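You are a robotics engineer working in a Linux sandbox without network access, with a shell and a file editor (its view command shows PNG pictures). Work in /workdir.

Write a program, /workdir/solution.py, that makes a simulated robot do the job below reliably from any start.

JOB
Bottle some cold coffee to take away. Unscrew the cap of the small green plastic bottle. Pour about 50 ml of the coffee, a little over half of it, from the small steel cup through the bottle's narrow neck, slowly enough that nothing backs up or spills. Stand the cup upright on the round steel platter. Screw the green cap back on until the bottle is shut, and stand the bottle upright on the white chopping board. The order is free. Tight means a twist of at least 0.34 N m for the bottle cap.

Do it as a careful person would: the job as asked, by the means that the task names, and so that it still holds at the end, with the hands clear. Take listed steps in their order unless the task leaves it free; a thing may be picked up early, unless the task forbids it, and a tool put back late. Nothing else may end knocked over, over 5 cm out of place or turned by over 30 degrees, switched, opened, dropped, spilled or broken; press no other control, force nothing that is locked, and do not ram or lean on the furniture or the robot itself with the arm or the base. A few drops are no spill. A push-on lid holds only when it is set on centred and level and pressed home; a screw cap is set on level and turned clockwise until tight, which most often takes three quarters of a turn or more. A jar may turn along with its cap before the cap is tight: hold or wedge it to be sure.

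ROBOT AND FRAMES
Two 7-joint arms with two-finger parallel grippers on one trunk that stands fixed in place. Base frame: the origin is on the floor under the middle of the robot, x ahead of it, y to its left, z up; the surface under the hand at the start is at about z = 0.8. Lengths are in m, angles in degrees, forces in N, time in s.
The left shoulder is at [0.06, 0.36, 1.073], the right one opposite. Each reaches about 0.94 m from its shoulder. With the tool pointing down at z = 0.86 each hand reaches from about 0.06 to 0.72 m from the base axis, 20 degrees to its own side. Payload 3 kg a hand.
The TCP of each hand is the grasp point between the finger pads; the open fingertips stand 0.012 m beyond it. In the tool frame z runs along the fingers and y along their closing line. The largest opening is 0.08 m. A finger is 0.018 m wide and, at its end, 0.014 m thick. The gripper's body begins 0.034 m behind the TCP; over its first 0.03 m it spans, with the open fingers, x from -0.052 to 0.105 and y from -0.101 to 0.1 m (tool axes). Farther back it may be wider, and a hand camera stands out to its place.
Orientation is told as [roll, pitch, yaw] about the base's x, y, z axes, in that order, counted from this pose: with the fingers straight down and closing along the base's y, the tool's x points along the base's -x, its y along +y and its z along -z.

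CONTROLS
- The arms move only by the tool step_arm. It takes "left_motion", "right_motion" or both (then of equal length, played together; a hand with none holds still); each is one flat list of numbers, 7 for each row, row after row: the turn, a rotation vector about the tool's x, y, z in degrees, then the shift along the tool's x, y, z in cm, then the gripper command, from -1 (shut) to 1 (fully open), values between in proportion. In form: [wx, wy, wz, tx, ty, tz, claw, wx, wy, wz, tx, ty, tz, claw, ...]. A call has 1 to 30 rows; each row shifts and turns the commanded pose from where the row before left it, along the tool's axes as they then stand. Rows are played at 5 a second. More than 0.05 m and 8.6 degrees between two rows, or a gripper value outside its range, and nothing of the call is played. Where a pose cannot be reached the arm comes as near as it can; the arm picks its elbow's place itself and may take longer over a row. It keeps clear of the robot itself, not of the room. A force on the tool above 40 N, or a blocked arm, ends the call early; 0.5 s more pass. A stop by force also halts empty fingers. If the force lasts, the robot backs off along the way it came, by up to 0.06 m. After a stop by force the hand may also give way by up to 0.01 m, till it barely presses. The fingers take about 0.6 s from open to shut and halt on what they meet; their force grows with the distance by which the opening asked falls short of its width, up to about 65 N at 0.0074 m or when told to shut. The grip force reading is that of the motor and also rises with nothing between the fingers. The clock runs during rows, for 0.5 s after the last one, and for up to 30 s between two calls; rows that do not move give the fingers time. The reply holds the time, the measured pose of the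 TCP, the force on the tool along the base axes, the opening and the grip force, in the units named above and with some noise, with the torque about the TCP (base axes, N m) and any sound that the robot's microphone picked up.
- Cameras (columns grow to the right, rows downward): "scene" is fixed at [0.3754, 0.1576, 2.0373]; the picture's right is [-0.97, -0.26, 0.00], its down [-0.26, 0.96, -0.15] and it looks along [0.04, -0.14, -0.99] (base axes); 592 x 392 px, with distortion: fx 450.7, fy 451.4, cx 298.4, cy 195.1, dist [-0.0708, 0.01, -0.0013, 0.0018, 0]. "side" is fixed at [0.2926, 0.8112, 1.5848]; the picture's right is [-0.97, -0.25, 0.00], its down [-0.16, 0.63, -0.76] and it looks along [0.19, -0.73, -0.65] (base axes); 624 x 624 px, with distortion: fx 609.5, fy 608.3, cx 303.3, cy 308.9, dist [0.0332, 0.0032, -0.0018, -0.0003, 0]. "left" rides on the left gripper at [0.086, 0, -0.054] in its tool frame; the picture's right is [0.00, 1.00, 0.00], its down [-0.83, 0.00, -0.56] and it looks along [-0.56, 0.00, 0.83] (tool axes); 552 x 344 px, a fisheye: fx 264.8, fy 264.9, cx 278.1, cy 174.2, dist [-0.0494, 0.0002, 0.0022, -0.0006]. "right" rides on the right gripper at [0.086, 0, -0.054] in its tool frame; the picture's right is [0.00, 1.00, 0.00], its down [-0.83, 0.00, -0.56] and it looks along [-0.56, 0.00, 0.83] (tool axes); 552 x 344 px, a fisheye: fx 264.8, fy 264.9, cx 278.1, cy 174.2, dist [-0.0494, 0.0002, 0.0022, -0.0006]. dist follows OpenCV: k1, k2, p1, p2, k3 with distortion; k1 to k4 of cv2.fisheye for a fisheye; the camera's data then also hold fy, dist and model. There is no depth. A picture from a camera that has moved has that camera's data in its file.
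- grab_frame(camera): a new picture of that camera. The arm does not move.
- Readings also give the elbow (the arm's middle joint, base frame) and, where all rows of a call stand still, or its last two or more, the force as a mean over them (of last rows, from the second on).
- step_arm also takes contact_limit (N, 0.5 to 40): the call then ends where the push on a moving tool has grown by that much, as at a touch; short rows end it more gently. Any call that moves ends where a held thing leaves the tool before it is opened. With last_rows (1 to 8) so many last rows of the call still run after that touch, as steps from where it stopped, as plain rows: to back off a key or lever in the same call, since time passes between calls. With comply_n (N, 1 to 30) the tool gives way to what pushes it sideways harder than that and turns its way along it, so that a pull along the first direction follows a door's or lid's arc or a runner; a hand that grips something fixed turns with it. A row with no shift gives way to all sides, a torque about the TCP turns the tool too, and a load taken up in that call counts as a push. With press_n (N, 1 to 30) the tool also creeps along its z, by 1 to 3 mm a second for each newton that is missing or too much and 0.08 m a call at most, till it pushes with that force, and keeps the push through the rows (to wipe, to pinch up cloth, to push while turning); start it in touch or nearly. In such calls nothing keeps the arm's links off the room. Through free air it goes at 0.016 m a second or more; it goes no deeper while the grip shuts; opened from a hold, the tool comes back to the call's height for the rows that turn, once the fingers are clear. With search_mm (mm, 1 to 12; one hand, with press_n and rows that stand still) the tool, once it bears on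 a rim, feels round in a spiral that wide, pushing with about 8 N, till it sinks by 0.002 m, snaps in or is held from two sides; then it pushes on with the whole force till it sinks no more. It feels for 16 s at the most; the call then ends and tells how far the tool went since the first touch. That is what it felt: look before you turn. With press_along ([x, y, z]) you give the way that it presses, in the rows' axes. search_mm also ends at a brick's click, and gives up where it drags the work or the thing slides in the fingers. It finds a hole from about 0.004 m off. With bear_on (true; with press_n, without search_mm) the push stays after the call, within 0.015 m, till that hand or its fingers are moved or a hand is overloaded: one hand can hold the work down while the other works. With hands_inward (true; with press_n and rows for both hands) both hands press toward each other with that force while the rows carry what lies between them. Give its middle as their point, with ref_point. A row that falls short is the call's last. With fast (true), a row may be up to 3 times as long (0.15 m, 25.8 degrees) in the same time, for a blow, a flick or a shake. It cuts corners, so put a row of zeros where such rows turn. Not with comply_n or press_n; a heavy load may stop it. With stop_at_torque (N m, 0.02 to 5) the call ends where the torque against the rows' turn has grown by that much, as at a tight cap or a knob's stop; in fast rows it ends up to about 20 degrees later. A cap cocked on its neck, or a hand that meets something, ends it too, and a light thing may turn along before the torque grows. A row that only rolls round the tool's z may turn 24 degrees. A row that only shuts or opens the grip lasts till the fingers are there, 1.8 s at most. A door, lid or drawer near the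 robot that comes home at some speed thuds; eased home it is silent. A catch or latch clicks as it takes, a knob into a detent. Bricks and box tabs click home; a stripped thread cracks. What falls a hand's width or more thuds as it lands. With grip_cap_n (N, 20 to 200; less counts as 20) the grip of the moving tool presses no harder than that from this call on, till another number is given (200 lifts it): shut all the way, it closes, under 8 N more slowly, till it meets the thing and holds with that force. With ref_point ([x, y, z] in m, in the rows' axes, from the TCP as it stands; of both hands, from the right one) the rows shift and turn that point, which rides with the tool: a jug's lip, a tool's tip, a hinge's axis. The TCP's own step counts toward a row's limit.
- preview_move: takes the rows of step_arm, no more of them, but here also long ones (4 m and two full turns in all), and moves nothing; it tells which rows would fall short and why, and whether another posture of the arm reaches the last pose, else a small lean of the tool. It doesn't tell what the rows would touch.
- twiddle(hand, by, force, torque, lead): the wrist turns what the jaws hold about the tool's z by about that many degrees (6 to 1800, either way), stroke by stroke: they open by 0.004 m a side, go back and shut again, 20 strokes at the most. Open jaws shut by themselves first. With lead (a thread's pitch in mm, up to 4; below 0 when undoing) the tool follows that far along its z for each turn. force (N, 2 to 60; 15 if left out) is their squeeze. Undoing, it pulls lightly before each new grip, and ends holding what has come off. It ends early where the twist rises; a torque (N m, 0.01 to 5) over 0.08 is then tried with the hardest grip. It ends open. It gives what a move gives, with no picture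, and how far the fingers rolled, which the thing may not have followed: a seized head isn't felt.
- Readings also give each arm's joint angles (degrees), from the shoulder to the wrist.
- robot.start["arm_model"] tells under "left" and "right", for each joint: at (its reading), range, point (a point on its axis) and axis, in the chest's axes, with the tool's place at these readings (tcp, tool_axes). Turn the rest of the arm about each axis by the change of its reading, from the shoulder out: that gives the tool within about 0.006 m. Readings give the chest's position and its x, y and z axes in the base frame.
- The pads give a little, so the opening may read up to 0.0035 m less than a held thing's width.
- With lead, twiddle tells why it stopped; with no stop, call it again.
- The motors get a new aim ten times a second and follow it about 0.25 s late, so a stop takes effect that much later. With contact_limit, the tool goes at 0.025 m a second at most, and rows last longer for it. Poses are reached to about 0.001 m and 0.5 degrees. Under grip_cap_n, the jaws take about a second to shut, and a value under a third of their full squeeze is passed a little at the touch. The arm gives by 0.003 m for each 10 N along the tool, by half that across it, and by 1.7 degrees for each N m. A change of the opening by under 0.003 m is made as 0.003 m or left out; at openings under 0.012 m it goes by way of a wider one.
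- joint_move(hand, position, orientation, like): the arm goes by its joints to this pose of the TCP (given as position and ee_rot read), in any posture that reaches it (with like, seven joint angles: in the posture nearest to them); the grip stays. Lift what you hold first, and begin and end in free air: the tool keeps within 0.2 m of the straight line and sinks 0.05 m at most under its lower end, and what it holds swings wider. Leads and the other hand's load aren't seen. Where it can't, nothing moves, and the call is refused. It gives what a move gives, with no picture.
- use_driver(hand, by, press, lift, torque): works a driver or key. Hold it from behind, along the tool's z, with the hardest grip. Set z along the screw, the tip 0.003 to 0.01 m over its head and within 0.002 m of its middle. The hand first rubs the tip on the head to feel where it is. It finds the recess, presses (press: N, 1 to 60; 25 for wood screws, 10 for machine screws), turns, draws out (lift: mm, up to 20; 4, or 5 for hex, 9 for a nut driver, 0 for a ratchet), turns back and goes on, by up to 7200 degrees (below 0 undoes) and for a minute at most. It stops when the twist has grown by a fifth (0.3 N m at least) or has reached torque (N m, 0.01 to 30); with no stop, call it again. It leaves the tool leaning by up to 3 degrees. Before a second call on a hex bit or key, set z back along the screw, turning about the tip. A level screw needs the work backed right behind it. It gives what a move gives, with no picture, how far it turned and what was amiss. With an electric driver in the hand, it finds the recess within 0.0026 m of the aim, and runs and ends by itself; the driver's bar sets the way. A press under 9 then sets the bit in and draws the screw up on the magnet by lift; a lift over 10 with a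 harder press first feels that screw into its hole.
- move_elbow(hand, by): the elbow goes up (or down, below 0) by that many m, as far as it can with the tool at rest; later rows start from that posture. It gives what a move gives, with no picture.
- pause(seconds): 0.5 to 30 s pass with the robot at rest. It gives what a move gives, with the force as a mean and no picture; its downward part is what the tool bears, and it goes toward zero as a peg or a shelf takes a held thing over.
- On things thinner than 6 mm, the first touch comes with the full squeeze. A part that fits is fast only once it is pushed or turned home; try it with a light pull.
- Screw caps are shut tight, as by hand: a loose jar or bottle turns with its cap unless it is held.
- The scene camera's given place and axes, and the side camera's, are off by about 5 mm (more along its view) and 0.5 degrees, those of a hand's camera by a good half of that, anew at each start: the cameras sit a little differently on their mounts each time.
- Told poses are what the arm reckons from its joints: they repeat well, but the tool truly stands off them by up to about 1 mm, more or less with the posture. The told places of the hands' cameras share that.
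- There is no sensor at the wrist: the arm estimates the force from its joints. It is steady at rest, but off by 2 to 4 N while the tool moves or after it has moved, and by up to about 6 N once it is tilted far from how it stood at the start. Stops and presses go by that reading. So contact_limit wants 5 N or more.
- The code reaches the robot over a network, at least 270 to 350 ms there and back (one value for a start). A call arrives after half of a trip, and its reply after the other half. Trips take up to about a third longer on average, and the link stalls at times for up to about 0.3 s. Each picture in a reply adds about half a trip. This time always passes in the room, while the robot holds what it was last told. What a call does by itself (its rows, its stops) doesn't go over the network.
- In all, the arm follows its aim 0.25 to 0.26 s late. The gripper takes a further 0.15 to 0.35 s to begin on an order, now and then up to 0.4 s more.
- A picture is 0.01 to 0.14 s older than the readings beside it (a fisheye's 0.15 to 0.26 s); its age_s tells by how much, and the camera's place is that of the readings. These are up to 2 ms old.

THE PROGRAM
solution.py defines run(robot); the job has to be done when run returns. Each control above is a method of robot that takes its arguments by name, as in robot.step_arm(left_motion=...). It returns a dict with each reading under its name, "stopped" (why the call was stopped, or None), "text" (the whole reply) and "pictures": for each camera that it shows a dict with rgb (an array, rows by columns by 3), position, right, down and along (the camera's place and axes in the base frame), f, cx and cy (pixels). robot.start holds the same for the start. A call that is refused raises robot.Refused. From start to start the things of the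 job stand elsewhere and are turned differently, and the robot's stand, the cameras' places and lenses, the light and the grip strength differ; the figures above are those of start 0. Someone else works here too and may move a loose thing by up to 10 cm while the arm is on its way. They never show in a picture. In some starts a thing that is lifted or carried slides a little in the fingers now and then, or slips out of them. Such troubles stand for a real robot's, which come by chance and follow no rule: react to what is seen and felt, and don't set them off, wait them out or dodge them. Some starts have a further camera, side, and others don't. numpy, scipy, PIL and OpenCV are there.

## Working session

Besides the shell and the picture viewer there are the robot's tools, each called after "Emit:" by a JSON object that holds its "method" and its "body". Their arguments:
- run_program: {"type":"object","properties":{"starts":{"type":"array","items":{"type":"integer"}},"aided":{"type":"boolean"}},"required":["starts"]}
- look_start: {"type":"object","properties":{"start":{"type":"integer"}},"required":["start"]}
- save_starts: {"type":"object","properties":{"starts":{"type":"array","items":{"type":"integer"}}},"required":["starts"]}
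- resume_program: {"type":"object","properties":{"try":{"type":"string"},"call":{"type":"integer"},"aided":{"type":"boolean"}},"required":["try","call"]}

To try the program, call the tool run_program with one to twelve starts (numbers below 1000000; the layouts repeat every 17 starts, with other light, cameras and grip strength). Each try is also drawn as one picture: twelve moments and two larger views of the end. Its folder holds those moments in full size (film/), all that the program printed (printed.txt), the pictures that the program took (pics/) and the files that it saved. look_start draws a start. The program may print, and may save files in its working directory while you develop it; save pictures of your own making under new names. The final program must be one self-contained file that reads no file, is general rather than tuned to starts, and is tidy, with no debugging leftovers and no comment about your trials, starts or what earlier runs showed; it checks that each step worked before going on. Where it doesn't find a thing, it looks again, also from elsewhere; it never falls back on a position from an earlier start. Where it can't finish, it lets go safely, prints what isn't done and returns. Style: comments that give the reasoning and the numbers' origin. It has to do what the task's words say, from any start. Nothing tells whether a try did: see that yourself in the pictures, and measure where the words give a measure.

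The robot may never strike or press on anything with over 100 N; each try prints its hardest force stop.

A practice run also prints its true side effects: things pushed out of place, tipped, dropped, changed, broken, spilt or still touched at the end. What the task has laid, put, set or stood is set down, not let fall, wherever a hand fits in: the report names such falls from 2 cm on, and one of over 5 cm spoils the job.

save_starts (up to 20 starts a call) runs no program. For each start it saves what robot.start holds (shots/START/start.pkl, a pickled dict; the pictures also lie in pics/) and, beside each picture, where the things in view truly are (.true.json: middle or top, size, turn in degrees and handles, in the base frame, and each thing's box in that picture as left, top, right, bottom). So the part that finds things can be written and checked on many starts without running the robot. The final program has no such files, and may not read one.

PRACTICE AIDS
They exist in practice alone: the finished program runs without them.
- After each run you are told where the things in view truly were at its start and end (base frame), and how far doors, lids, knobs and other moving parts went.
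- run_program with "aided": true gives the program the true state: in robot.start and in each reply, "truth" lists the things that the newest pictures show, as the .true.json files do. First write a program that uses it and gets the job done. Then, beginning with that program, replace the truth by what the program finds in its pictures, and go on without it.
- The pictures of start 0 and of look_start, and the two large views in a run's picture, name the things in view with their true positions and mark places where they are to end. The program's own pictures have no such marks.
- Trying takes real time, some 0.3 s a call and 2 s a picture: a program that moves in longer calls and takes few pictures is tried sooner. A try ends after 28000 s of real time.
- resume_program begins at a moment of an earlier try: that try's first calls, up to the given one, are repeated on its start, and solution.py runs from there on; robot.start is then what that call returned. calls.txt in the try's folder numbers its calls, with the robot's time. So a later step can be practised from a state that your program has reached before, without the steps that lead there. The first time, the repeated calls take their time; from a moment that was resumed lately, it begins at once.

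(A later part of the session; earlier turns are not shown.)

```bash
cd /workdir && cat src/b_cup.py src/d_arm.py
```

```text
RING = level(np.arange(0.0, 360.0, 4.0))


class Cup:
    """The cup by its rim's middle and its axes (z up its axis), and the height of
    the coffee's level surface above that middle."""

    def __init__(self, rim, axes, surface):
        self.rim, self.axes, self.surface = rim, axes, surface
        self.axis = axes[:, 2]
        self.out = RING @ axes.T

    @property
    def tilt(self):
        return np.degrees(np.arccos(min(self.axis[2], 1.0)))

    def bead(self, radius=CUP_RIM):
        return self.rim + radius * self.out

    def shore(self):
        """The line in which the coffee meets the wall."""
        rise = self.out[:, 2:]
        depth = (CUP_BORE * rise - self.surface) / (CUP_TAPER * rise + self.axis[2])
        return self.rim + (CUP_BORE - CUP_TAPER * depth) * self.out - depth * self.axis

    def shore_seen(self, eye):
        """Which points of the shore lie on the wall and show through the opening,
        and there the shore's tangents and the way toward the coffee."""
        shore = self.shore()
        depth = (self.rim - shore) @ self.axis
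        sight = eye - shore
        through = shore + sight * (depth / (sight @ self.axis))[:, None] - self.rim
        seen = ((depth > 0.002) & (depth < CUP_DEPTH - 0.004)
                & (np.linalg.norm(through, axis=1) < CUP_BORE - 0.001))
        along = unit(np.roll(shore, -1, 0) - np.roll(shore, 1, 0))[seen]
        return seen, along, np.cross(UP, along)

    def volume(self):
        """The coffee in ml, summed over slices across the axis."""
        depth = (np.arange(300) + 0.5) * CUP_DEPTH / 300
        radius = CUP_BORE - CUP_TAPER * depth
        lean = max(np.hypot(self.axis[0], self.axis[1]), 0.01)
        chord = np.clip((self.surface + depth * self.axis[2]) / (lean * radius), -1, 1)
        area = radius ** 2 * (np.arccos(-chord) + chord * np.sqrt(1 - chord ** 2))
        return 1e6 * CUP_DEPTH * area.mean()


def bead_response(view, rim):
    # The bead is 1.7 mm wide; its sides are sampled just clear of it.
    return ridge(view.grey, max(1.8, 0.0014 * view.focal[0] / np.linalg.norm(view.place - rim)))


def best_rim(view, rims):
    """That one of many places for an upright cup's rim where its bright bead shows best."""
    out = RING[::2]
    n = view.normals(rims.mean(0) + CUP_RIM * out, np.cross(UP, out), out)[1]
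    bead = bead_response(view, rims.mean(0))(view.project(rims[:, None] + CUP_RIM * out), n)
    return rims[np.clip(bead, -5, 20).mean(1).argmax()]


def shore_contrast(view, cup):
    """How well this cup's shore parts light steel from dark coffee in the view."""
    seen, along, inward = cup.shore_seen(view.place)
    if seen.sum() < 12:
        return 0.0
    half = max(1.5, 0.001 * view.focal[0] / np.linalg.norm(view.place - cup.rim))
    return falling(view.light, half)(*view.normals(cup.shore()[seen], along, inward)).mean()


def shore_edge(view, cup_of, x, reach):
    """The coffee's shore as an edge for fit_edges; cup_of(x) gives the cup."""
    cup = cup_of(x)
    seen, along, inward = cup.shore_seen(view.place)
    return view, lambda y: cup_of(y).shore()[seen], snap(
        view, cup.shore()[seen], along, inward, falling(view.grey), reach, 5)


def fit_standing_cup(view, rim):
    """Fit the rim, then the coffee's shore too. Returns the rim's middle, or None."""
    def cup_of(x):
        return Cup(*upright(x[:3]), x[3])

    def rim_edge(x, reach):
        yield view, lambda y: cup_of(y).bead(), snap(
            view, cup_of(x).bead(), np.cross(UP, RING), RING, bead_response(view, rim), reach, 3)

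    def both_edges(x, reach):
        yield from rim_edge(x, reach)
        yield shore_edge(view, cup_of, x, reach)

    spread = [0.003, 0.003, 0.0005, 0.003]
    x, _ = fit_edges(rim_edge, np.r_[rim, 0.0], spread, (8, 4, 3))
    x = max((np.r_[x[:3], surface] for surface in np.arange(-0.068, -0.004, 0.0005)),
            key=lambda y: shore_contrast(view, cup_of(y)))
    x, shares = fit_edges(both_edges, x, spread, (3, 3))
    # Against the steel counter only part of the bead stands out.
    return x[:3] if shares[0] > 0.25 and shares[1] > 0.6 else None


def fit_held_cup(view, rim, dip):
    """The held cup, and its rim and dip anew, or None. rim is in the tool's frame; dip is
    that of the fingers when the cup is upright. The cup can have slid along the pads and
    swung about their closing line; sideways it leans by a degree at most."""
    def cup_of(x):
        *place, dip, surface, lean = x
        axes = view.tool_axes @ sideways(0, dip).T @ turn([lean, 0, 0])
        return Cup(view.from_tool(place), axes, surface)

    def bead_sides(cup, half):
        """The bead is lighter than the inside; the background may be lighter or darker."""
        along, darker = np.cross(cup.axis, cup.out), falling(view.light, half)
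        return [(CUP_BORE, along, -cup.out, darker),
                (CUP_RADIUS, along, cup.out, lambda uv, n: abs(darker(uv, n)))]

    def rim_edges(x, reach):
        for radius, along, out, response in bead_sides(cup_of(x), 0.8):
            yield view, lambda y, radius=radius: cup_of(y).bead(radius), snap(
                view, cup_of(x).bead(radius), along, out, response, reach, 0.03)

    def all_edges(x, reach):
        yield from rim_edges(x, min(reach, 3))
        yield shore_edge(view, cup_of, x, reach)

    def best_slide(step):
        cup, contrast = cup_of(np.r_[rim, dip, 0, 0]), 0
        slides = step * np.mgrid[-10:11, 0:1, -10:11].reshape(3, -1).T
        for radius, along, out, response in bead_sides(cup, 2.0):
            uv = view.project(cup.bead(radius) + (slides @ view.tool_axes.T)[:, None])
            n = view.normals(cup.bead(radius), along, out)[1]
            contrast += np.minimum(response(uv, n), 0.2).mean(1)
        return slides[contrast.argmax()]

    # The wider searches run only if the cup isn't plainly where it was.
    fits, spread = [], [0.003, 0.001, 0.003]
    for step, swing in ((0, 0), (0.001, 6), (0.0005, 2), (0.002, 18)):
        # The rim alone tells the dip badly; where the coffee shows under it tells it well.
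        x, _ = fit_edges(rim_edges, np.r_[rim + best_slide(step), dip, 0, 0],
                         spread + [0.1, 0.003, 0.1], (3, 2.5))
        x = max((np.r_[x[:3], dip + by, surface, 0] for by in range(-swing, swing + 1, 2)
                 for surface in np.arange(-0.068, -0.004, 0.0015)),
                key=lambda y: shore_contrast(view, cup_of(y)))
        fits.append(fit_edges(all_edges, x, spread + [3, 0.003, 1], (6, 3, 2, 2)))
        x, (inner, outer, shore) = max(fits, key=lambda fit: sum(fit[1]))
        in_place = not step and np.linalg.norm(x[:3] - rim) < 0.0005
        rim, dip = x[:3], x[3]
        if inner + outer > (1.1 if in_place else 1.6) and shore > 0.8:
            break
    return (cup_of(x), (rim, dip)) if inner + outer > 0.8 and shore > 0.5 else None


# ---------------------------------------------------------------------- arms
ROW_TIME, MOST_ROWS = 0.2, 30
WIDEST = 0.08


class Unfinished(Exception):
    """A step could not be done."""


def glide(start, goal, speed, spin):
    """Poses, one a row, from start to goal at up to speed m/s and spin degrees/s.
    They gather and lose speed over three rows, so that coffee doesn't slop."""
    (place, axes), shift = start, goal[0] - start[0]
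    vector = turn_vector(axes.T @ goal[1])
    seconds = max(np.linalg.norm(shift) / speed, np.linalg.norm(vector) / spin)
    rows = np.arange(int(np.ceil(seconds / ROW_TIME)) + (2 if seconds > 0.1 else 1))
    pace = np.minimum(np.minimum(rows, rows[::-1]) + 1, 3)
    return [(place + s * shift, axes @ turn(s * vector)) for s in np.cumsum(pace) / pace.sum()]


class Arm:
    """One arm with its hand and camera. Both arms share the newest readings."""

    def __init__(self, robot, readings, hand):
        self.robot, self.readings, self.hand = robot, readings, hand
        self.claw, self.mount = 1.0, CAMERA_PLACE
        model = readings["arm_model"][hand]
        chest, chest_axes = np.array(readings["chest position"]), np.array(readings["chest axes"])
        self.rest = np.array(model["at"])
        self.lowest, self.highest = np.array(model["range"]).T
        self.pivots = chest + np.array(model["point"]) @ chest_axes
        self.shafts = unit(np.array(model["axis"]) @ chest_axes)
        self.rest_pose = (chest + np.array(model["tcp"]) @ chest_axes,
                          (np.array(model["tool_axes"]) @ chest_axes).T)

    def reading(self, name):
        return np.array(self.readings[f"{self.hand}_{name}"])

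    @property
    def place(self):
        return self.reading("position")

    @property
    def axes(self):
        turned = Rotation.from_euler("xyz", self.reading("ee_rot"), degrees=True)
        return turned.as_matrix() @ FINGERS_DOWN

    @property
    def joints(self):
        return self.reading("joint angles")

    @property
    def gap(self):
        return float(self.reading("finger_gap"))

    @property
    def yaw(self):
        """The yaw of a hand that points down, on the turn that the wrist is wound to."""
        about = self.bearing(self.place) - self.joints[6]
        return about + (heading_of(-self.axes[:, 0]) - about + 180) % 360 - 180

    def holds(self, width):
        """Whether the fingers press on a thing this wide; the pads give by 3.5 mm."""
        return self.reading("gripper_force") > 10 and -0.005 < self.gap - width < 0.003

    def bearing(self, place):
        """The heading from the shoulder to a place."""
        return heading_of(place - self.pivots[0])

    def forward(self, joints):
        """The tool's pose at these joint angles, and each joint's pivot and shaft."""
        shift, spin, pivots, shafts = np.zeros(3), np.eye(3), [], []
        for pivot, shaft, angle in zip(self.pivots, self.shafts, joints - self.rest):
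            pivots.append(spin @ pivot + shift)
            shafts.append(spin @ shaft)
            step = turn(shaft * angle)
            shift, spin = shift + spin @ (pivot - step @ pivot), spin @ step
        place, axes = self.rest_pose
        return spin @ place + shift, spin @ axes, np.array(pivots), np.array(shafts)

    def posture(self, place, axes, joints):
        """Joint angles near the given ones for a pose, and their least distance in
        degrees from a joint's limit; that is below nought if the pose is out of reach."""
        joints = np.array(joints, float)
        middle, half = (self.highest + self.lowest) / 2, (self.highest - self.lowest) / 2
        # Damped least squares; the spare joint first backs away from the limits.
        for shyness in [0.3] * 25 + [0.0] * 5:
            at, turned, pivots, shafts = self.forward(joints)
            miss = np.r_[place - at, 0.3 * np.radians(turn_vector(axes @ turned.T))]
            slope = np.vstack([np.cross(shafts, at - pivots).T, 0.3 * shafts.T])
            inverse = slope.T @ np.linalg.inv(slope @ slope.T + 1e-4 * np.eye(6))
            away = -shyness * ((joints - middle) / half) ** 7
            step = inverse @ (miss - slope @ away) + away
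            step *= 0.3 / max(abs(step).max(), 0.3)
            joints = np.clip(joints + np.degrees(step), self.lowest, self.highest)
        room = (half - abs(joints - middle)).min()
        return joints, room if np.linalg.norm(miss) < 0.002 else -10.0

    def call(self, control, **arguments):
        reply = getattr(self.robot, control)(**arguments)
        self.readings.update(reply)
        return reply

    def rows(self, poses):
        """The flat rows of step_arm that lead from here through these poses."""
        numbers = []
        for (p, a), (q, b) in zip([(self.place, self.axes)] + poses, poses):
            numbers += [*turn_vector(a.T @ b), *(100 * a.T @ (q - p)), self.claw]
        return np.round(numbers, 5).tolist()

    def follow(self, poses, **options):
        """Go through the poses. Returns why the arm stopped short, or None."""
        for first in range(0, len(poses), MOST_ROWS):
            motion = {self.hand + "_motion": self.rows(poses[first:first + MOST_ROWS])}
            stopped = self.call("step_arm", **motion, **options)["stopped"]
            if stopped:
                return stopped
        return None

    def check(self, stopped):
        if stopped:
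            raise Unfinished(f"the {self.hand} arm stopped: {stopped}")

    def way_to(self, place, axes=None, speed=0.22, spin=38):
        goal = (np.asarray(place, float), self.axes if axes is None else axes)
        return glide((self.place, self.axes), goal, speed, spin)

    def move(self, place, axes=None, **pace):
        """Go straight to a pose through what should be free air."""
        self.check(self.follow(self.way_to(place, axes, **pace)))
        if np.linalg.norm(self.place - place) > 0.006:
            raise Unfinished(f"the {self.hand} arm fell short")

    def roll_to(self, yaw):
        """Roll the hand about its own axis, which may go three times as fast."""
        angle = self.yaw - yaw
        if abs(angle) > 25:
            angles = np.linspace(0, angle, int(abs(angle) / 22) + 2)[1:]
            self.check(self.follow([(self.place, self.axes @ turn([0, 0, a])) for a in angles]))

    def feel(self, place, axes=None, limit=6):
        """Creep toward a pose. Returns whether a touch of limit N ended the way."""
        return bool(self.follow(self.way_to(place, axes, speed=0.016), contact_limit=limit))

    def swing(self, place, axes, like):
        """Go to a pose by the joints, into a posture like the given one."""
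        angles = Rotation.from_matrix(axes @ FINGERS_DOWN).as_euler("xyz", degrees=True)
        reply = self.call("joint_move", hand=self.hand, position=[float(x) for x in place],
                          orientation=angles.tolist(),
                          like=self.posture(place, axes, like)[0].tolist())
        self.check(reply["stopped"])

    def shut(self, force):
        self.claw = -1.0
        self.follow([(self.place, self.axes)], grip_cap_n=force)

    def open(self, gap=WIDEST):
        claw, self.claw = self.claw, 2 * gap / WIDEST - 1
        if claw != self.claw:
            self.follow([(self.place, self.axes)])

    def view(self, picture):
        return View(picture, self.place, self.axes, self.gap, self.mount)

    def look(self):
        """A new picture. The pause lets the arm settle, since pictures come late."""
        self.call("pause", seconds=0.5)
        return self.view(self.call("grab_frame", camera=self.hand)["pictures"][self.hand])


def move_both(arms, poses):
    """Both arms go straight to their poses in the same rows."""
    ways = [arm.way_to(*pose) for arm, pose in zip(arms, poses)]
    count = max(map(len, ways))
    ways = [way + way[-1:] * (count - len(way)) for way in ways]
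    for first in range(0, count, MOST_ROWS):
        motions = {arm.hand + "_motion": arm.rows(way[first:first + MOST_ROWS])
                   for arm, way in zip(arms, ways)}
        stopped = arms[0].call("step_arm", **motions)["stopped"]
        if stopped:
            raise Unfinished(f"the arms stopped: {stopped}")
```

```bash
cd /workdir && cat src/c_find.py
```

```text
# ------------------------------------------------------------------- finding
# The part of the counter that the hands reach, as a map.
CELL = 0.004
MAP = np.moveaxis(np.mgrid[0.14:0.8:CELL, -0.9:0.96:CELL, 0:1][..., 0], 0, -1)
SPOTS = MAP.reshape(-1, 3)
SHOVE = 0.125    # someone may move a thing by 0.1 m; the rest allows for error


def within_shove(last_seen):
    """The spots that a thing may be at; all, if it hasn't been seen yet."""
    return np.full(len(SPOTS), True) if last_seen is None else apart(SPOTS, last_seen) < SHOVE


def find_green(view, profile, floor, last_seen=None):
    """The foot of a green thing of this shape that stands at the height floor, or None."""
    # Over its brightness, the plastic's green reads 0.45 or more, anything else's under 0.35.
    plastic = np.float32(view.green > 0.36 * (view.grey + 20))
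    height = profile[-1][1]
    spots = SPOTS[within_shove(last_seen)] + floor * UP
    core = spots[:, None] + np.outer([0.5, 0.85], height * UP)
    on_plastic = view.read(plastic, core, 0) == 1
    if not on_plastic.any():
        return None
    green = np.clip(view.green / np.median(view.read(view.green, core[on_plastic], 0)), 0, 1)
    spots = spots[on_plastic.any(1)]
    inside = solid([(r, np.clip(z, 0.003, height - 0.003)) for r, z in profile[1:-1]], 0.85)
    filled = view.read(green, spots[:, None] + inside, 0.55).mean(1)
    if last_seen is not None:
        filled += 0.1 * (apart(spots, last_seen) < CELL)    # most likely it hasn't moved
    for _ in range(5):
        if filled.max() < 0.55:
            break
        spot = spots[filled.argmax()]
        foot, share = fit_green(view, profile, upright, spot, [0.01, 0.01, 0.0005])
        # Even in a hand, over half of a true outline is clear; of a false one, a third.
        if share > 0.45 and view.shows(view.project(foot + inside)).mean() > 0.4:
            return foot
        filled[apart(spots, spot) < 0.02] = 0
    return None


def find_cup(view, last_seen=None):
    """The standing cup's foot, or None: a dark pool with light steel all round it."""
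    spots = np.repeat(SPOTS[within_shove(last_seen)], 2, axis=0) + (COUNTER + CUP_HEIGHT) * UP
    # Coffee 30 or 50 mm down shows on the near side of the opening.
    sight, depth = view.place - spots, np.resize([0.03, 0.05], (len(spots), 1))
    lean = depth / 2 * sight * [1, 1, 0] / sight[:, 2:]
    size = CUP_BORE - np.linalg.norm(lean, axis=1)
    likely = (size > 0.004) & (view.read(view.grey, spots + lean, 255) < 70)
    spots, lean, size = spots[likely], lean[likely], size[likely, None, None]
    pool = view.read(view.light, (spots + lean)[:, None] + 0.6 * size * RING[::15], 6)
    around = np.maximum(view.read(view.light, spots[:, None] + CUP_RIM * RING[::9], 0),
                        view.read(view.light, spots[:, None] + 1.2 * CUP_RIM * RING[::9], 0))
    contrast = np.sort(around, 1)[:, :4].mean(1) - pool.mean(1)
    for _ in range(4):
        if not len(spots) or contrast.max() < 0.75:
            break
        spot = spots[contrast.argmax()]
        near = spot + np.mgrid[-12:13, -12:13, 0:1].reshape(3, -1).T * 0.001
        rim = fit_standing_cup(view, best_rim(view, near))
        if rim is not None:
            return rim - CUP_HEIGHT * UP
        contrast[apart(spots, spot) < 0.02] = 0
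    return None


def laid_flat(view, z):
    """The pixels of the map at height z, and which of them show, and not too flatly."""
    plane = MAP + z * UP
    uv = view.project(plane)
    seen = ndimage.binary_erosion(view.shows(uv), iterations=2)
    return uv, seen & (apart(plane, view.place) < 1.8 * (view.place[2] - z))


def match(field, points, weights):
    """At each cell of the map, the mean of field times weights at points around it."""
    cells = np.round(points[:, :2] / CELL).astype(int)
    size = abs(cells).max()
    kernel = np.zeros((2 * size + 1,) * 2, complex)
    np.add.at(kernel, tuple((cells + size).T), weights / len(points))
    return sum(cv2.filter2D(np.float32(part(field)), -1, np.float32(part(kernel)),
                            borderType=cv2.BORDER_CONSTANT) for part in (np.real, np.imag))


def coloured(view, z):
    return view.read(np.ptp(view.rgb, axis=2) / (view.grey + 20), MAP + z * UP, 0) > 0.3


def find_platter(view, last_seen=None):
    """The middle of the platter's floor, or None: circles within circles, and unlike
    the plate of cheese no colour inside."""
    # Squaring a slope keeps its line and drops its sign: steel shines light or dark.
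    by_row, by_column = np.gradient(view.light)
    slope = by_column + 1j * by_row
    slope -= ndimage.gaussian_filter(slope, 3)    # glare is round too, but smooth
    blur = view.focal[0] * CELL / (view.place[2] - COUNTER)
    grain = np.sqrt(ndimage.gaussian_filter(slope ** 2, blur)
                    / (ndimage.gaussian_filter(abs(slope) ** 2, blur) + 0.005 ** 2))
    roundness = shown = 0
    for inner, outer, z in PLATTER_BANDS:
        uv, seen = laid_flat(view, z)
        line = sample(grain, uv)
        by_x, by_y = (d[..., 0] * line.real + d[..., 1] * line.imag
                      for d in np.gradient(uv, axis=(0, 1)))
        lines = abs(line) ** 2 * np.exp(2j * np.arctan2(by_y, by_x)) * seen
        rings = np.vstack([r * RING for r in np.linspace(inner, outer, 5)])
        roundness += match(lines, rings, np.exp(2j * np.arctan2(rings[:, 1], rings[:, 0])))
        shown += match(seen, rings, 1.0)
    floor = np.vstack([r * RING for r in (0.015, 0.03, 0.045)])
    # At first sight, a hidden middle might be the cheese.
    doubt = coloured(view, PLATTER_FLOOR) | (~seen & (last_seen is None))
    score = (roundness / (shown + 0.8) - match(doubt, floor, 1.0)).ravel() * within_shove(last_seen)
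    # The platter scores over 0.5 even when half hidden; other things stay under 0.4.
    return SPOTS[score.argmax()] + PLATTER_FLOOR * UP if score.max() > 0.43 else None


def find_board(views):
    """The middle of the board's top and its axes, or None: an oblong of the board's
    size that is lighter than the counter in each view, as glare is not."""
    edges, white, shown = 0, True, False
    for view in views:
        uv, seen = laid_flat(view, BOARD_TOP)
        light = sample(view.light, uv)
        by_x, by_y = np.gradient(light)
        slope = (by_x + 1j * by_y) * seen
        edges += ndimage.gaussian_filter(slope / np.hypot(abs(slope), 0.04), 0.8) / len(views)
        # Of what is not near black, the darkest third is counter.
        counter = np.percentile(light[seen & (light > np.log(90))], 35)
        white &= ~seen | (light > counter + 0.15) & ~coloured(view, BOARD_TOP)
        shown |= seen
    white &= shown
    run = np.linspace(-1, 1, 80)
    sides = np.vstack([np.c_[0 * run + s, run] for s in (-1, 1)]
                      + [np.c_[run, 0 * run + s] for s in (-1, 1)]) * BOARD_HALF
    inward = np.repeat([1, -1, 1j, -1j], len(run))
    face = np.mgrid[-1:1:30j, -1:1:40j].reshape(2, -1).T * BOARD_HALF

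    def score(yaw):
        axes = turn(yaw * UP)[:2, :2]
        return (match(edges, sides @ axes.T, inward * np.exp(1j * np.radians(yaw)))
                + match(white, face @ axes.T, 1.0)).ravel()

    yaws = np.arange(-90, 90, 3.0)
    scores = np.array([score(yaw) for yaw in yaws])
    yaw, spot = np.unravel_index(scores.argmax(), scores.shape)
    return (SPOTS[spot] + BOARD_TOP * UP, turn(yaws[yaw] * UP)) if scores.max() > 1.05 else None


def find_pot(views, board):
    """The foot of the salt pot on the board, or None. It is white on white, so any
    edge counts that runs along its outline."""
    middle, axes = board
    spots = SPOTS[(abs((SPOTS - middle) @ axes)[:, :2] < BOARD_HALF).all(1)] + BOARD_TOP * UP
    score = np.zeros(len(spots))
    for view in views:
        edge = falling(view.light, 2.0)
        # The outline changes little from one spot to the next; one serves a 4 cm square.
        squares = np.round(spots[:, :2] / 0.04) @ [1, 1000]
        for square in np.unique(squares):
            here = spots[squares == square]
            points, along, outward = (part[::3] for part in outline(POT, view.place - here.mean(0)))
            n = view.normals(points + here.mean(0), along, outward)[1]
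            uv = view.project(here[:, None] + points)
            across = abs(edge(uv, n)) - abs(edge(uv, n[:, ::-1] * [1, -1]))
            score[squares == square] += (np.clip(across / 0.08, -1, 1) * view.shows(uv)).mean(1)
    return spots[score.argmax()] if score.max() > 0.4 * len(views) else None


def fit_mouth(view, guess):
    """The middle of the open neck's top from the edge of its dark bore, or None."""
    # Seen from straight above, the bore's wall shines; so its lower edge counts too.
    lower = BORE_RADIUS * RING - BORE_LENGTH * UP
    sight = view.place - guess - lower
    through = apart(lower + sight * BORE_LENGTH / sight[:, 2:], UP) < BORE_RADIUS - 0.0005
    bore = np.vstack([BORE_RADIUS * RING, lower[through]])
    bore = bore[view.shows(view.project(guess + bore * [1.2, 1.2, 1]))]
    if len(bore) < len(RING) / 3:
        return None
    darker, inward, along = falling(view.light, 1.5), unit(bore * [-1, -1, 0]), unit(np.cross(UP, bore))
    near = guess + np.mgrid[-10:11, -10:11, 0:1].reshape(3, -1).T * 0.0005
    n = view.normals(guess + bore, along, inward)[1]
    contrast = np.minimum(darker(view.project(near[:, None] + bore), n), 0.5).mean(1)

    def edges(x, reach):
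        yield view, lambda y: y + bore, snap(view, x + bore, along, inward, darker, reach, 0.1)

    x, (share,) = fit_edges(edges, near[contrast.argmax()], [0.003, 0.003, 0.0003], (3, 3))
    # Half or more of a true bore's edge is clear; a cap's ribs mimic a quarter.
    return x if share > 0.37 else None


def fit_held_cap(view, foot):
    """The foot and axes of the cap in the tool's frame, or None; foot is where it was."""
    def pose(x):
        return view.from_tool(x[:3]), view.tool_axes @ turn([0, x[3], 0]) @ FINGERS_DOWN

    x, share = fit_green(view, CAP, pose, [*foot, 0], [0.003, 0.0005, 0.003, 3])
    return (x[:3], view.tool_axes.T @ pose(x)[1]) if share > 0.6 else None
```

```bash
cd /workdir && sed -n 1,420p src/e_job.py
```

```text
# ------------------------------------------------------------------- the job
Grip = namedtuple("Grip", "height short dip width force posture headings")
# The left hand takes things from the side: this high above the foot, this far short
# of the axis (the palm is near), at one of these headings from the shoulder's bearing,
# best first. It holds the bottle from the robot's side and the cup from the left.
BOTTLE_GRIP = Grip(0.053, 0.004, 6, 2 * BOTTLE_RADIUS, 45, (30, 15, 10, 140, -110, 60, -15),
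                   (50, 58, 42, 66, 74, 34, 82, 90, 98, 106, 114))
CUP_GRIP = Grip(0.055, 0.006, 20, 0.056, 40, (10, 15, 0, 140, 90, 65, 20),
                (-65, -57, -73, -49, -81, -41, -89, -33, -97, -105))
FROM_ABOVE = (0, 0, 0, 125, 0, 55, 0)     # a posture with the fingers down
OVERHEAD = 1.05                           # a sideways hand this high clears the bottle
OVER_POT = 0.175                          # a thing this far above the board clears the pot
# Both hands look down from x = 0.42, z = 1.22 (clear of the press's lid) at these y.
LOOKOUTS = [(0.5, -0.42), (0.25, -0.17), (0.1, -0.32), (0.38, -0.55), (0.65, -0.1)]

CAP_GRIP = 0.013          # the TCP above the cap's foot; the fingertips end just short of it
CAP_FORCE = 60
PITCH = 0.003             # the cap rises this much in a turn
TIGHT = 0.48              # N m: the 0.34 asked for, and more than the reading's error on top
CROSSWISE = 70            # the right hand's yaw that turns its camera from the left arm
STROKE = 180              # degrees; the wrist has 325, and the elbow's drift uses some

PORTION = 50.5            # ml; the half is for drops that stay on the rim and the neck
# Coffee starts to run at 0.5 mm above the lip and is left 2.5 mm above it when the cup
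# tips at 5 degrees/s, which gives 11 ml/s. The sheet is wider than the bore at the lip
# but has drawn together 20 mm lower, where it has also flown 6.5 mm forward.
FIRST_HEAD, RUNNING_HEAD, FALL, THROW = 0.0005, 0.0025, 0.02, 0.0065
# On the way there the lip stops this far short of the mouth and this far above it, tipped
# this many degrees less than would pour; it gets there at this share of the carrying pace.
POURING_STAGES = [(0.045, 0.04, 25, 1.0), (0.02, 0.025, 12, 1.0), (0.002, FALL, 6, 0.3)]

TRIES = 3


def lookout(y):
    return np.array([0.42, y, 1.22]), downward(0, 14)


def tilt_that_leaves(volume, head):
    """The cup's tilt at which it holds this much with the coffee head above the lip."""
    tilts = np.arange(88.0, 10.0, -1.0)
    held = [Cup(np.zeros(3), turn([0, tilt, 0]), head - CUP_BORE * np.sin(np.radians(tilt))).volume()
            for tilt in tilts]
    return np.interp(volume, held, tilts)


def hand_room(place, heading, others):
    """The least room between a sideways hand that comes up to place and other things,
    none of which is wider than the salt pot."""
    ahead, aside = (others - place) @ level(heading), abs((others - place) @ level(heading + 90))
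    # Body and fingers are oblongs: from 0.35 m behind to front, and half wide.
    return min(np.hypot(ahead - np.clip(ahead, -0.35, front), np.maximum(aside - half, 0)).min(initial=1)
               for front, half in ((-0.038, 0.101), (0.01, 0.065))) - POT_RADIUS


def grip_pose(foot, heading, grip):
    axes = sideways(heading, grip.dip)
    return at_height(foot, COUNTER + grip.height) - grip.short * axes[:, 2], axes


class Job:
    """What is known of the things, and the steps. A step that fails can be begun anew."""

    def __init__(self, robot):
        readings = dict(robot.start)
        self.left, self.right = self.arms = [Arm(robot, readings, hand) for hand in ("left", "right")]
        self.posture = FROM_ABOVE                  # the left arm's
        self.bottle = self.cup = self.platter = self.board = self.pot = None
        self.capped, self.screwed = True, 0.0      # degrees that the cap is turned on again
        self.cup_in_hand = None                    # its rim in the tool's frame, and the dip
        self.coffee = self.coffee_at_first = None  # ml in the cup

    @property
    def has_cap(self):
        """Whether the right hand holds the loose cap."""
        return not self.capped and self.right.holds(2 * CAP_RADIUS)

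    # ........................................................... looking
    def find_bottle(self, view, last_seen, floor=COUNTER):
        return find_green(view, SHUT_BOTTLE if self.capped else OPEN_BOTTLE, floor, last_seen)

    def ground(self, place):
        """The point of the board or the counter that lies under a place."""
        middle, axes = self.board
        on_board = (abs((place - middle) @ axes)[:2] < BOARD_HALF).all()
        return at_height(place, BOARD_TOP if on_board else COUNTER)

    def notice(self, view, anywhere=False):
        """Bring the feet of bottle and cup up to date. Returns those that showed."""
        cup = None if self.cup_in_hand else find_cup(view, None if anywhere else self.cup)
        feet = {"bottle": self.find_bottle(view, None if anywhere else self.bottle),
                "cup": cup}
        feet = {name: foot for name, foot in feet.items() if foot is not None}
        self.bottle, self.cup = feet.get("bottle", self.bottle), feet.get("cup", self.cup)
        return feet

    def notice_board(self, views):
        """Bring board and salt pot up to date, which takes two views. Returns whether it did."""
        board = len(views) >= 2 and find_board(views)
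        if board:
            self.board, self.pot = board, find_pot(views, board)
        return bool(board)

    def others(self, *names):
        """The feet of the tall things besides these."""
        feet = [getattr(self, name) for name in ("bottle", "cup", "pot") if name not in names]
        return np.reshape([foot for foot in feet if foot is not None], (-1, 3))

    def survey(self):
        mounts, views = {arm: [] for arm in self.arms}, []
        for ys in LOOKOUTS:
            move_both(self.arms, [lookout(y) for y in ys])
            for arm in self.arms[::-1]:
                view = arm.look()
                mount = find_mount(view)
                if mount is not None:
                    mounts[arm].append(mount)
                    arm.mount = np.mean(mounts[arm], axis=0)
                self.notice(view, anywhere=True)
                if arm is self.right:
                    views.append(view)
                elif self.platter is None:
                    self.platter = find_platter(view)
            if self.board is None:
                self.notice_board(views)
            missing = [name for name in ("bottle", "cup", "platter", "board")
                       if getattr(self, name) is None]
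            missing += [f"{arm.hand} fingers" for arm in self.arms if not mounts[arm]]
            if not missing:
                return
        raise Unfinished("no sight of the " + ", ".join(missing))

    def search(self, name):
        """Look for the bottle or the cup from above with the empty left hand."""
        y = getattr(self, name)[1]
        for aside in (0.05, 0.2, -0.05):
            self.bring_left(*lookout(max(y + aside, 0.0)), FROM_ABOVE)
            if name in self.notice(self.left.look(), anywhere=True):
                return
        raise Unfinished(f"no sight of the {name}")

    def survey_board(self):
        views = []
        self.right.move(at_height(self.right.place, 1.15))
        for _, y in LOOKOUTS:
            self.right.move(*lookout(y))
            views.append(self.look_from_right())
            if self.notice_board(views):
                return
        raise Unfinished("no sight of the board")

    # ..................................................... the left hand
    def bring_left(self, place, axes, posture):
        """Go up clear of everything, then to a pose overhead in the given posture."""
        left = self.left
        if left.place[2] < OVERHEAD - 0.01:
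            left.move(at_height(left.place, OVERHEAD))
        if posture == self.posture:
            left.move(place, axes)
        else:
            left.swing(place, axes, posture)
        self.posture = posture

    def easiest(self, grip, place, poses_at, others):
        """The heading at which the poses leave most room to the joints' limits (15
        degrees are plenty) and to other things (25 mm are)."""
        def ease(heading):
            room = min(self.left.posture(*pose, grip.posture)[1] for pose in poses_at(heading))
            return min(room / 15, hand_room(place, heading, others) / 0.025)

        eases = {}
        for heading in self.left.bearing(place) + np.array(grip.headings):
            eases[heading] = ease(heading)
            if eases[heading] >= 1:
                break
        return max(eases, key=eases.get)

    def take_sideways(self, name, grip):
        """Close the left hand on the bottle or the cup. It comes in by stages and looks
        at each, since either may have been moved meanwhile."""
        left = self.left

        def stages(heading):
            goal, axes = grip_pose(getattr(self, name), heading, grip)
            return [(at_height(goal - 0.15 * axes[:, 2], OVERHEAD), axes),
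                    (goal - 0.1 * axes[:, 2] + 0.06 * UP, axes),
                    (goal - 0.05 * axes[:, 2] + 0.005 * UP, axes), (goal, axes)]

        for _ in range(6):
            planned = self.bottle, self.cup
            heading = self.easiest(grip, getattr(self, name), lambda h: stages(h)[::3], self.others(name))
            self.bring_left(*stages(heading)[0], grip.posture)
            for stage, speed in ((1, 0.2), (2, 0.12), (3, 0.07)):
                seen = name in self.notice(left.look())
                if not seen or apart([self.bottle, self.cup], planned).max() > 0.025:
                    break
                left.move(*stages(heading)[stage], speed=speed)
            else:
                left.shut(grip.force)
                if left.holds(grip.width):
                    return
                self.let_go_sideways()
            if not seen:
                self.search(name)
        raise Unfinished(f"no hold on the {name}")

    def let_go_sideways(self, back=0.07):
        self.left.open()
        self.cup_in_hand = None
        self.left.move(self.left.place - back * self.left.axes[:, 2], speed=0.12)

    def hold_bottle(self):
        if not self.left.holds(BOTTLE_GRIP.width):
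            self.clear_right()
            self.take_sideways("bottle", BOTTLE_GRIP)
        self.make_room()

    def make_room(self):
        """If need be, shift the held bottle to the nearest spot where both arms have room:
        0.47 m from the left shoulder the forearm is out of the other hand's sweep, and
        0.62 m from the right one that arm is not yet stretched."""
        left, others = self.left, self.others("bottle")
        near, far = (apart(SPOTS, arm.pivots[0]) for arm in self.arms)
        # Going no nearer to the robot than x = 0.44 keeps it on the counter.
        spots = SPOTS[(near > 0.47) & (far < 0.62) & (SPOTS[:, 0] > min(self.bottle[0], 0.44))]
        for spot in spots[np.argsort(apart(spots, self.bottle))]:
            heading = left.bearing(spot) + BOTTLE_GRIP.headings[0]
            if hand_room(spot, heading, others) > 0.015 and apart(others, spot).min() > 0.13:
                break
        place, axes = grip_pose(spot, heading, BOTTLE_GRIP)
        if apart(spot, self.bottle) < 0.02 and abs(heading - heading_of(left.axes[:, 2])) < 18:
            return
        # It is lifted just off the counter, or over the cup if that stands in the way.
        free = all(hand_room(p, heading_of(a[:, 2]), others) > 0 and apart(p, self.cup) > 0.075
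                   for p, a in left.way_to(place, axes, speed=0.05))
        lift = (0.006 if free else CUP_HEIGHT + 0.015) * UP
        left.move(left.place + lift)
        left.move(place + lift, axes, speed=0.12)
        left.move(place + 0.006 * UP, speed=0.1)
        left.feel(place)
        self.bottle = at_height(spot, COUNTER)
        # Let go for a moment, it stands plumb again even if it slid on the way.
        left.open()
        left.shut(BOTTLE_GRIP.force)
        if not left.holds(BOTTLE_GRIP.width):
            raise Unfinished("the bottle slipped out of the fingers")

    # .................................................... the right hand
    def clear_right(self):
        """Take the right hand up and aside, out of the left arm's way."""
        right = self.right
        if right.place[2] < 1.0:
            right.move(at_height(right.place, 1.01))
        y = min(self.bottle[1] - 0.33, -0.2)
        if right.place[1] > y + 0.01:
            right.roll_to(CROSSWISE)
            right.move([self.board[0][0] - 0.03, y, right.place[2]], downward(CROSSWISE))

    def wound(self, place, share):
        """The right hand's yaw over a place with this share of a stroke, counted from
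        the middle of the wrist's range, already turned anticlockwise."""
        right = self.right
        return right.bearing(place) + 62 + share * STROKE

    def look_from_right(self):
        """A view in which the left hand and what the right holds are marked as in the way."""
        view = self.right.look()
        if self.left.holds(BOTTLE_GRIP.width):
            view.cover(self.left.place + CAMERA_BOX @ self.left.axes.T)
        if self.right.holds(2 * CAP_RADIUS):
            held = solid(SHUT_BOTTLE, 1.1) - CAP_SEAT * UP if self.capped else solid(CAP, 1.1)
            view.cover(view.from_tool(held @ FINGERS_DOWN + CAP_GRIP * UP))
        return view

    def sight_top(self, height, yaws):
        """Look down at the bottle at one yaw after another until its cap or its mouth
        shows. Returns where that is, the yaw and the view."""
        for yaw in yaws:
            self.right.roll_to(yaw)
            self.right.move(at_height(self.bottle, height), downward(yaw))
            view = self.look_from_right()
            foot = self.find_bottle(view, self.bottle, self.bottle[2])
            mouth = fit_mouth(view, (self.bottle if foot is None else foot) + MOUTH * UP)
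            if mouth is not None or (foot is not None and not self.has_cap):
                self.capped = mouth is None
                return foot if self.capped else mouth, yaw, view
        raise Unfinished("no sight of the bottle's top")

    def centre_over_bottle(self, last_yaw):
        """Bring the right hand over the bottle's top. It looks from two sides, both away
        from the left hand; the camera's own error turns with it and so can be taken out.
        Returns the last view."""
        right = self.right
        sides = heading_of(self.left.axes[:, 2]) + np.array([[55, 70, 85], [175, 160, 145]])
        height = self.bottle[2] + MOUTH + 0.05
        if apart(right.place, self.bottle) > 0.05:
            right.roll_to(CROSSWISE)
            right.move(at_height(self.bottle, height + 0.02), downward(CROSSWISE))
        elif right.place[2] < height - 0.01:
            right.move(at_height(right.place, height))
        tops, yaws, views = zip(*(self.sight_top(height, side) for side in sorted(
            sides, key=lambda side: -abs(side[0] - last_yaw))))
        if apart(*tops) > 0.008:
            raise Unfinished("the bottle's top doesn't stay in place")
        top = np.linalg.solve(np.block([[np.eye(2), turn(yaw * UP)[:2, :2]] for yaw in yaws]),
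                              np.r_[tops[0][:2], tops[1][:2]])
        self.bottle = at_height(top, self.bottle[2])
        right.roll_to(last_yaw)
        return views[-1]

    def grip_cap(self, yaw, risen=0.0):
        """Close the right hand on the cap, which stands risen above its seat."""
        right = self.right
        right.roll_to(yaw)
        right.move(self.bottle + (CAP_SEAT + risen + CAP_GRIP) * UP, downward(yaw), speed=0.07)
        right.shut(CAP_FORCE)
        if not right.holds(2 * CAP_RADIUS):
            raise Unfinished("no hold on the cap")

    def screw(self, steps, press=0.0, **options):
        """Turn the cap clockwise by these steps in degrees, following the thread, and
        press m deeper than that. Returns the angle turned and why it stopped."""
        right = self.right
        place, axes, wrist = right.place, right.axes, right.yaw
        # Only a pure roll may go fast. So the hand first goes to the middle of the
        # thread's way, and the arm's give takes up the other 0.8 mm at either end.
        place = place - (press + np.sum(steps) / 720 * PITCH) * UP
        poses = [(place, axes @ turn([0, 0, angle])) for angle in np.cumsum([0, *steps])]
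        stopped = right.follow(poses, **options)
        return wrist - right.yaw, stopped

    def unscrew(self):
        right = self.right
        if not self.has_cap:
            right.open()
            self.hold_bottle()
            self.centre_over_bottle(self.wound(self.bottle, -0.5))
        for stroke in range(6):
            if not self.capped:
                break
            self.grip_cap(self.wound(self.bottle, -0.5), min(stroke, 1) * STROKE / 360 * PITCH)
            # The first 20 degrees, in which the cap breaks loose, go slowly.
            self.screw([-4] * 5 + [(20 - STROKE) / 8] * 8)
            # The thread is longer than one stroke. A light pull tells whether it has ended.
            if stroke and not right.feel(right.place + 0.018 * UP, limit=8):
                self.capped = not right.holds(2 * CAP_RADIUS)
            if self.capped:
                right.open(0.045)
        else:
            raise Unfinished("the cap doesn't come off")
        self.clear_right()
        if self.left.holds(BOTTLE_GRIP.width):
            self.let_go_sideways()

    def set_cap_on(self):
        """Lower the held cap over the neck, level and centred, until it bears on the thread."""
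        right = self.right
        yaw, usual = self.wound(self.bottle, 0.5), (CAP_GRIP * UP, FINGERS_DOWN)
        foot, axes = fit_held_cap(self.centre_over_bottle(yaw), usual[0]) or usual
        # The fit is good to 1.5 mm and 3 degrees; only more than that is a slide.
        if abs(foot[0]) < 0.0015 and abs(turn_vector(axes @ FINGERS_DOWN)[1]) < 3:
            foot, axes = foot * UP, FINGERS_DOWN
        tool = turn(yaw * UP) @ axes.T
        seated = self.bottle + CAP_SEAT * UP - tool @ foot
        right.move(seated + 0.017 * UP, tool, speed=0.07)
        right.feel(seated - 0.003 * UP, tool)
        # On the thread it stands 2 mm above its seat; on the neck's rim, 13.
        if right.place[2] > seated[2] + 0.007:
            right.follow([(right.place, right.axes)] * 3, press_n=8, search_mm=4)
        if right.place[2] > seated[2] + 0.007:
            right.move(right.place + 0.04 * UP)
            raise Unfinished("the cap doesn't go over the neck")
        right.open(0.045)
        self.capped, self.screwed = True, 0.0

    def screw_on(self):
        right = self.right
        if not self.capped and not self.has_cap:
            raise Unfinished("the cap is lost")
        self.hold_bottle()
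        start = self.wound(self.bottle, 0.5)
        if self.capped:
            right.open()
            self.centre_over_bottle(start)
        else:
            self.set_cap_on()
        for _ in range(5):
            self.grip_cap(start, max(270 - self.screwed, 0) / 360 * PITCH)
            # A stop comes 0.25 s late, so only the first half turn, which is always
            # free, goes fast. 1 mm of the arm's give presses the cap on with 3 N.
            first = not self.screwed
            for steps in [[12] * 15] if first else [[7] * 6 + [3] * 23, [3] * 23]:
                angle, stopped = self.screw(steps, 0.001 if first else 0.0,
                                            stop_at_torque=0.3 if first else TIGHT)
                self.screwed += angle
                if stopped:
                    break
            if stopped and "torque" in stopped and not first:
                return
            if stopped:
                # Stiff so soon, it is cocked: back it off, so that it drops level.
                self.screw([-min(self.screwed + 30, STROKE) / 15] * 15)
                self.screwed = 0.0
            right.open(0.045)
        raise Unfinished("the cap doesn't get tight")

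    # ............................................................ the cup
    def look_at_held_cup(self):
        """Measure the cup in the fingers anew. Returns it and the view around it."""
        left = self.left
        for _ in range(2):
            view = left.look()
            if not left.holds(CUP_GRIP.width):
                raise Unfinished("the cup slipped out of the fingers")
            found = fit_held_cup(view, *self.cup_in_hand)
            if found:
                cup, self.cup_in_hand = found
                view.cover(cup.rim + solid([(CUP_RADIUS, 0), (CUP_RADIUS, -CUP_HEIGHT)], 1.05) @ cup.axes.T)
```

```bash
cd /workdir && sed -n '421,$p' src/e_job.py
```

```text
                return cup, view
            left.move(left.place + 0.01 * UP, speed=0.05)
        raise Unfinished("the cup's rim doesn't show")

    def cup_pose(self, lip, heading, tilt=0.0):
        """The tool's pose that has the cup tipped toward heading with its lip here."""
        rim, dip = self.cup_in_hand
        tool = sideways(heading, tilt + dip)
        return lip - CUP_RIM * sideways(heading, tilt)[:, 2] - tool @ rim, tool

    def carry_cup(self, lip, heading, tilt=0.0, pace=1.0):
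        self.left.move(*self.cup_pose(lip, heading, tilt), speed=0.13 * pace, spin=22 * pace)

    def take_cup(self):
        self.take_sideways("cup", CUP_GRIP)
        place, axes = grip_pose(self.cup, 0, CUP_GRIP)
        self.cup_in_hand = (at_height(self.cup, COUNTER + CUP_HEIGHT) - place) @ axes, CUP_GRIP.dip
        self.coffee = self.look_at_held_cup()[0].volume()
        self.coffee_at_first = self.coffee_at_first or self.coffee

    def lift_cup(self):
        if not self.cup_in_hand:
            self.take_cup()
        # At this height the cup's foot and the hand pass over the open bottle.
        self.left.move(at_height(self.left.place, COUNTER + MOUTH + 0.07), speed=0.12)

    def come_up_to_mouth(self, first_tilt, last_tilt):
        """Bring the cup up to the bottle by stages and tip it, short of running over.
        Returns the mouth, measured in one picture with the lip, and the heading."""
        back = 0.19
        for _ in range(6):
            mouth = planned = at_height(self.bottle, COUNTER + MOUTH)
            heading = self.easiest(CUP_GRIP, mouth, lambda h: [
                self.cup_pose(mouth - back * level(h) + 0.1 * UP, h),
                self.cup_pose(mouth + FALL * UP, h, last_tilt)], self.others("cup", "bottle"))
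            self.carry_cup(mouth - back * level(heading) + 0.1 * UP, heading)
            seen = self.notice(self.look_at_held_cup()[1])
            back = 0.19 if seen else 0.28
            if not seen or apart(self.bottle, planned) > 0.025:
                continue
            mouth = at_height(self.bottle, COUNTER + MOUTH)
            for short, above, below, pace in POURING_STAGES:
                self.carry_cup(mouth - short * level(heading) + above * UP, heading,
                               first_tilt - below, pace)
                mouth = fit_mouth(self.look_at_held_cup()[1], mouth)
                if mouth is None:
                    break
            else:
                self.bottle = at_height(mouth, COUNTER)
                return mouth, heading
        raise Unfinished("no sight of the bottle's mouth")

    def pour(self):
        """Tip the cup steadily as far as leaves the right rest in it, then right it at
        once: a stream that falters dribbles. The level afterward tells what went out."""
        left = self.left
        self.lift_cup()
        rest = max(self.coffee_at_first - PORTION, 0.0)
        for _ in range(3):
            if self.coffee < rest + 6:
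                print(f"Poured about {self.coffee_at_first - self.coffee:.0f} ml.")
                return
            first = tilt_that_leaves(self.coffee, FIRST_HEAD)
            last = tilt_that_leaves(rest, RUNNING_HEAD)
            mouth, heading = self.come_up_to_mouth(first, last)

            def pose(tilt, throw):
                return self.cup_pose(mouth - throw * level(heading) + FALL * UP, heading, tilt)

            # The first and last drops fall straight; the lip draws back while the stream runs.
            tilts = np.r_[first - 5, first - 3.5,
                          np.linspace(first - 2, last, np.clip(int(last - first) + 3, 2, 23))]
            poses = [pose(t, np.interp(t, [first + 1, first + 5], [0.002, THROW])) for t in tilts]
            poses += [pose(last - by, share * THROW)
                      for by, share in ((5, 0.7), (12, 0.25), (19, 0.1), (24, 0), (27, 0))]
            left.follow(poses)
            self.carry_cup(mouth - 0.06 * level(heading) + 0.05 * UP, heading)
            self.coffee = self.look_at_held_cup()[0].volume()
        raise Unfinished("too little coffee went out")

    def set_cup_down(self, spot, heading):
        """Lower the upright cup until it stands at this spot, and let go."""
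        left = self.left
        lip = spot + CUP_HEIGHT * UP + CUP_RIM * level(heading)
        # This clears the platter's brim, in case that has come under the cup.
        self.carry_cup(lip + 0.03 * UP, heading)
        self.look_at_held_cup()
        touched = left.feel(*self.cup_pose(lip - 0.012 * UP, heading))
        cup = self.look_at_held_cup()[0]
        if not touched or cup.rim[2] > lip[2] + 0.005:
            self.carry_cup(lip + 0.04 * UP, heading)
            raise Unfinished("the cup finds no flat ground")
        left.open()
        standing = fit_held_cup(left.look(), *self.cup_in_hand)
        self.cup = spot
        self.let_go_sideways()
        if not standing:
            raise Unfinished("the cup isn't seen standing")

    def stand_cup(self):
        left = self.left
        if not self.cup_in_hand:
            self.search("cup")
            if apart(self.cup, self.platter) < PLATTER_BANDS[0][0] - CUP_RADIUS:
                return
            self.lift_cup()

        def lip(heading, back, above):
            return self.platter + (CUP_HEIGHT + above) * UP + (CUP_RIM - back) * level(heading)

        # The cup hides what is under it, so the hand comes in from behind and looks twice.
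        for back in (0.19, 0.26, 0.19, 0.26):
            planned = self.platter
            heading = self.easiest(CUP_GRIP, planned, lambda h: [
                self.cup_pose(lip(h, back, 0.06), h), self.cup_pose(lip(h, 0, 0), h)], self.others("cup"))
            for stage in ((back, 0.06), (0.1, 0.04)):
                self.carry_cup(lip(heading, *stage), heading)
                platter = find_platter(self.look_at_held_cup()[1], self.platter)
                if platter is None:
                    break
                self.platter = platter
            if platter is not None and apart(platter, planned) < 0.03:
                break
        else:
            raise Unfinished("no sight of the platter")
        self.set_cup_down(self.platter, heading)

    # ......................................................... the bottle
    def take_bottle_again(self):
        """Find the bottle, which has left the right hand, and take it by the cap."""
        right = self.right
        right.open()
        right.move(at_height(right.place, 1.1))
        below = self.ground(right.place)
        foot = self.find_bottle(right.look(), below, below[2])
        if foot is None:
            raise Unfinished("the bottle isn't seen standing")
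        self.bottle = self.ground(foot)
        self.centre_over_bottle(CROSSWISE)
        self.grip_cap(CROSSWISE)

    def way_onto_board(self):
        """The places that lead from the bottle round the salt pot to a spot on the board
        where the hand has room."""
        middle, axes = self.board
        if self.pot is None:
            return [middle]
        spot = middle + 0.045 * axes[:, 1] * np.sign((middle - self.pot) @ axes[:, 1])
        if apart(np.linspace(self.right.place, spot), self.pot).min() > 0.105:
            return [spot]
        return [self.pot + [-0.11, 0.06, 0], self.pot + [-0.11, -0.06, 0], spot]

    def set_on_board(self, length, lift):
        """Carry what hangs this far under the right hand at this lift, and set it down."""
        right, way = self.right, self.way_onto_board()
        right.move(at_height(right.place, BOARD_TOP + length + lift), speed=max(lift, 0.06))
        for place in way:
            right.move(place + (length + lift) * UP, downward(-20), speed=0.15)
        right.move(way[-1] + (length + 0.012) * UP, speed=0.1)
        if not right.feel(way[-1] + (length - 0.008) * UP):
            self.survey_board()
            raise Unfinished("the board isn't where it was")
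        # Eased off by 1 mm, the thing doesn't spring as the fingers part.
        right.move(right.place + 0.001 * UP)
        right.open(0.04)
        right.open()
        right.move(at_height(right.place, 1.06))

    def stand_bottle(self):
        """Carry the shut bottle by its cap: low, unless the salt pot may be in the way."""
        left, right = self.arms
        if left.holds(BOTTLE_GRIP.width):
            # As far back as the robot's body, at x = 0.17 for the TCP, lets it.
            self.let_go_sideways(back=min(0.22, left.place[0] - 0.17))
        if not right.holds(2 * CAP_RADIUS):
            self.take_bottle_again()
        low = self.pot is not None and right.place[2] < 1.0
        self.set_on_board(CAP_SEAT + CAP_GRIP, 0.015 if low else OVER_POT)
        if self.find_bottle(right.look(), right.place, BOARD_TOP) is None:
            raise Unfinished("the bottle isn't seen standing on the board")

    # ............................................................. trouble
    def take_stock(self):
        """Open any hand that has shut on nothing, and note where it lost its load."""
        left, right = self.arms
        if right.claw == -1 and not right.holds(2 * CAP_RADIUS):
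            right.open()
        name, grip = ("cup", CUP_GRIP) if self.cup_in_hand else ("bottle", BOTTLE_GRIP)
        if left.claw == -1 and not left.holds(grip.width):
            setattr(self, name, at_height(left.place, COUNTER))
            self.let_go_sideways()

    def free_left(self):
        left = self.left
        if self.cup_in_hand:
            heading = heading_of(left.axes[:, 2] + left.axes[:, 0])
            self.lift_cup()
            self.carry_cup(self.cup + (MOUTH + 0.1) * UP + CUP_RIM * level(heading), heading)
            self.set_cup_down(self.cup, heading)
        elif left.claw < 1:
            self.let_go_sideways()

    def free_right(self):
        right = self.right
        if self.has_cap:
            self.clear_right()
            self.set_on_board(CAP_GRIP, OVER_POT)
        if right.holds(2 * CAP_RADIUS):
            right.feel(self.ground(right.place))
        right.open()
        right.move(at_height(right.place, max(right.place[2], 1.06)))

    def attempt(self, name, step):
        """Do a step, beginning it anew if it fails. Returns whether it was done."""
        for _ in range(TRIES):
            try:
                self.take_stock()
                step()
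                return True
            except (Unfinished, self.left.robot.Refused) as trouble:
                print(f"Trying to {name}: {trouble}")
        return False


def run(robot):
    job = Job(robot)
    steps = [("find the things", job.survey),
             ("unscrew the cap", job.unscrew),
             ("pour the coffee", job.pour),
             ("stand the cup on the platter", job.stand_cup),
             ("find the board again", job.survey_board),
             ("screw the cap on", job.screw_on),
             ("stand the bottle on the board", job.stand_bottle)]
    for number, step in enumerate(steps):
        if not job.attempt(*step):
            job.attempt("free the right hand", job.free_right)
            job.attempt("free the left hand", job.free_left)
            print("Not done: " + "; ".join(name for name, _ in steps[number:]) + ".")
            return
    print("Done.")
```

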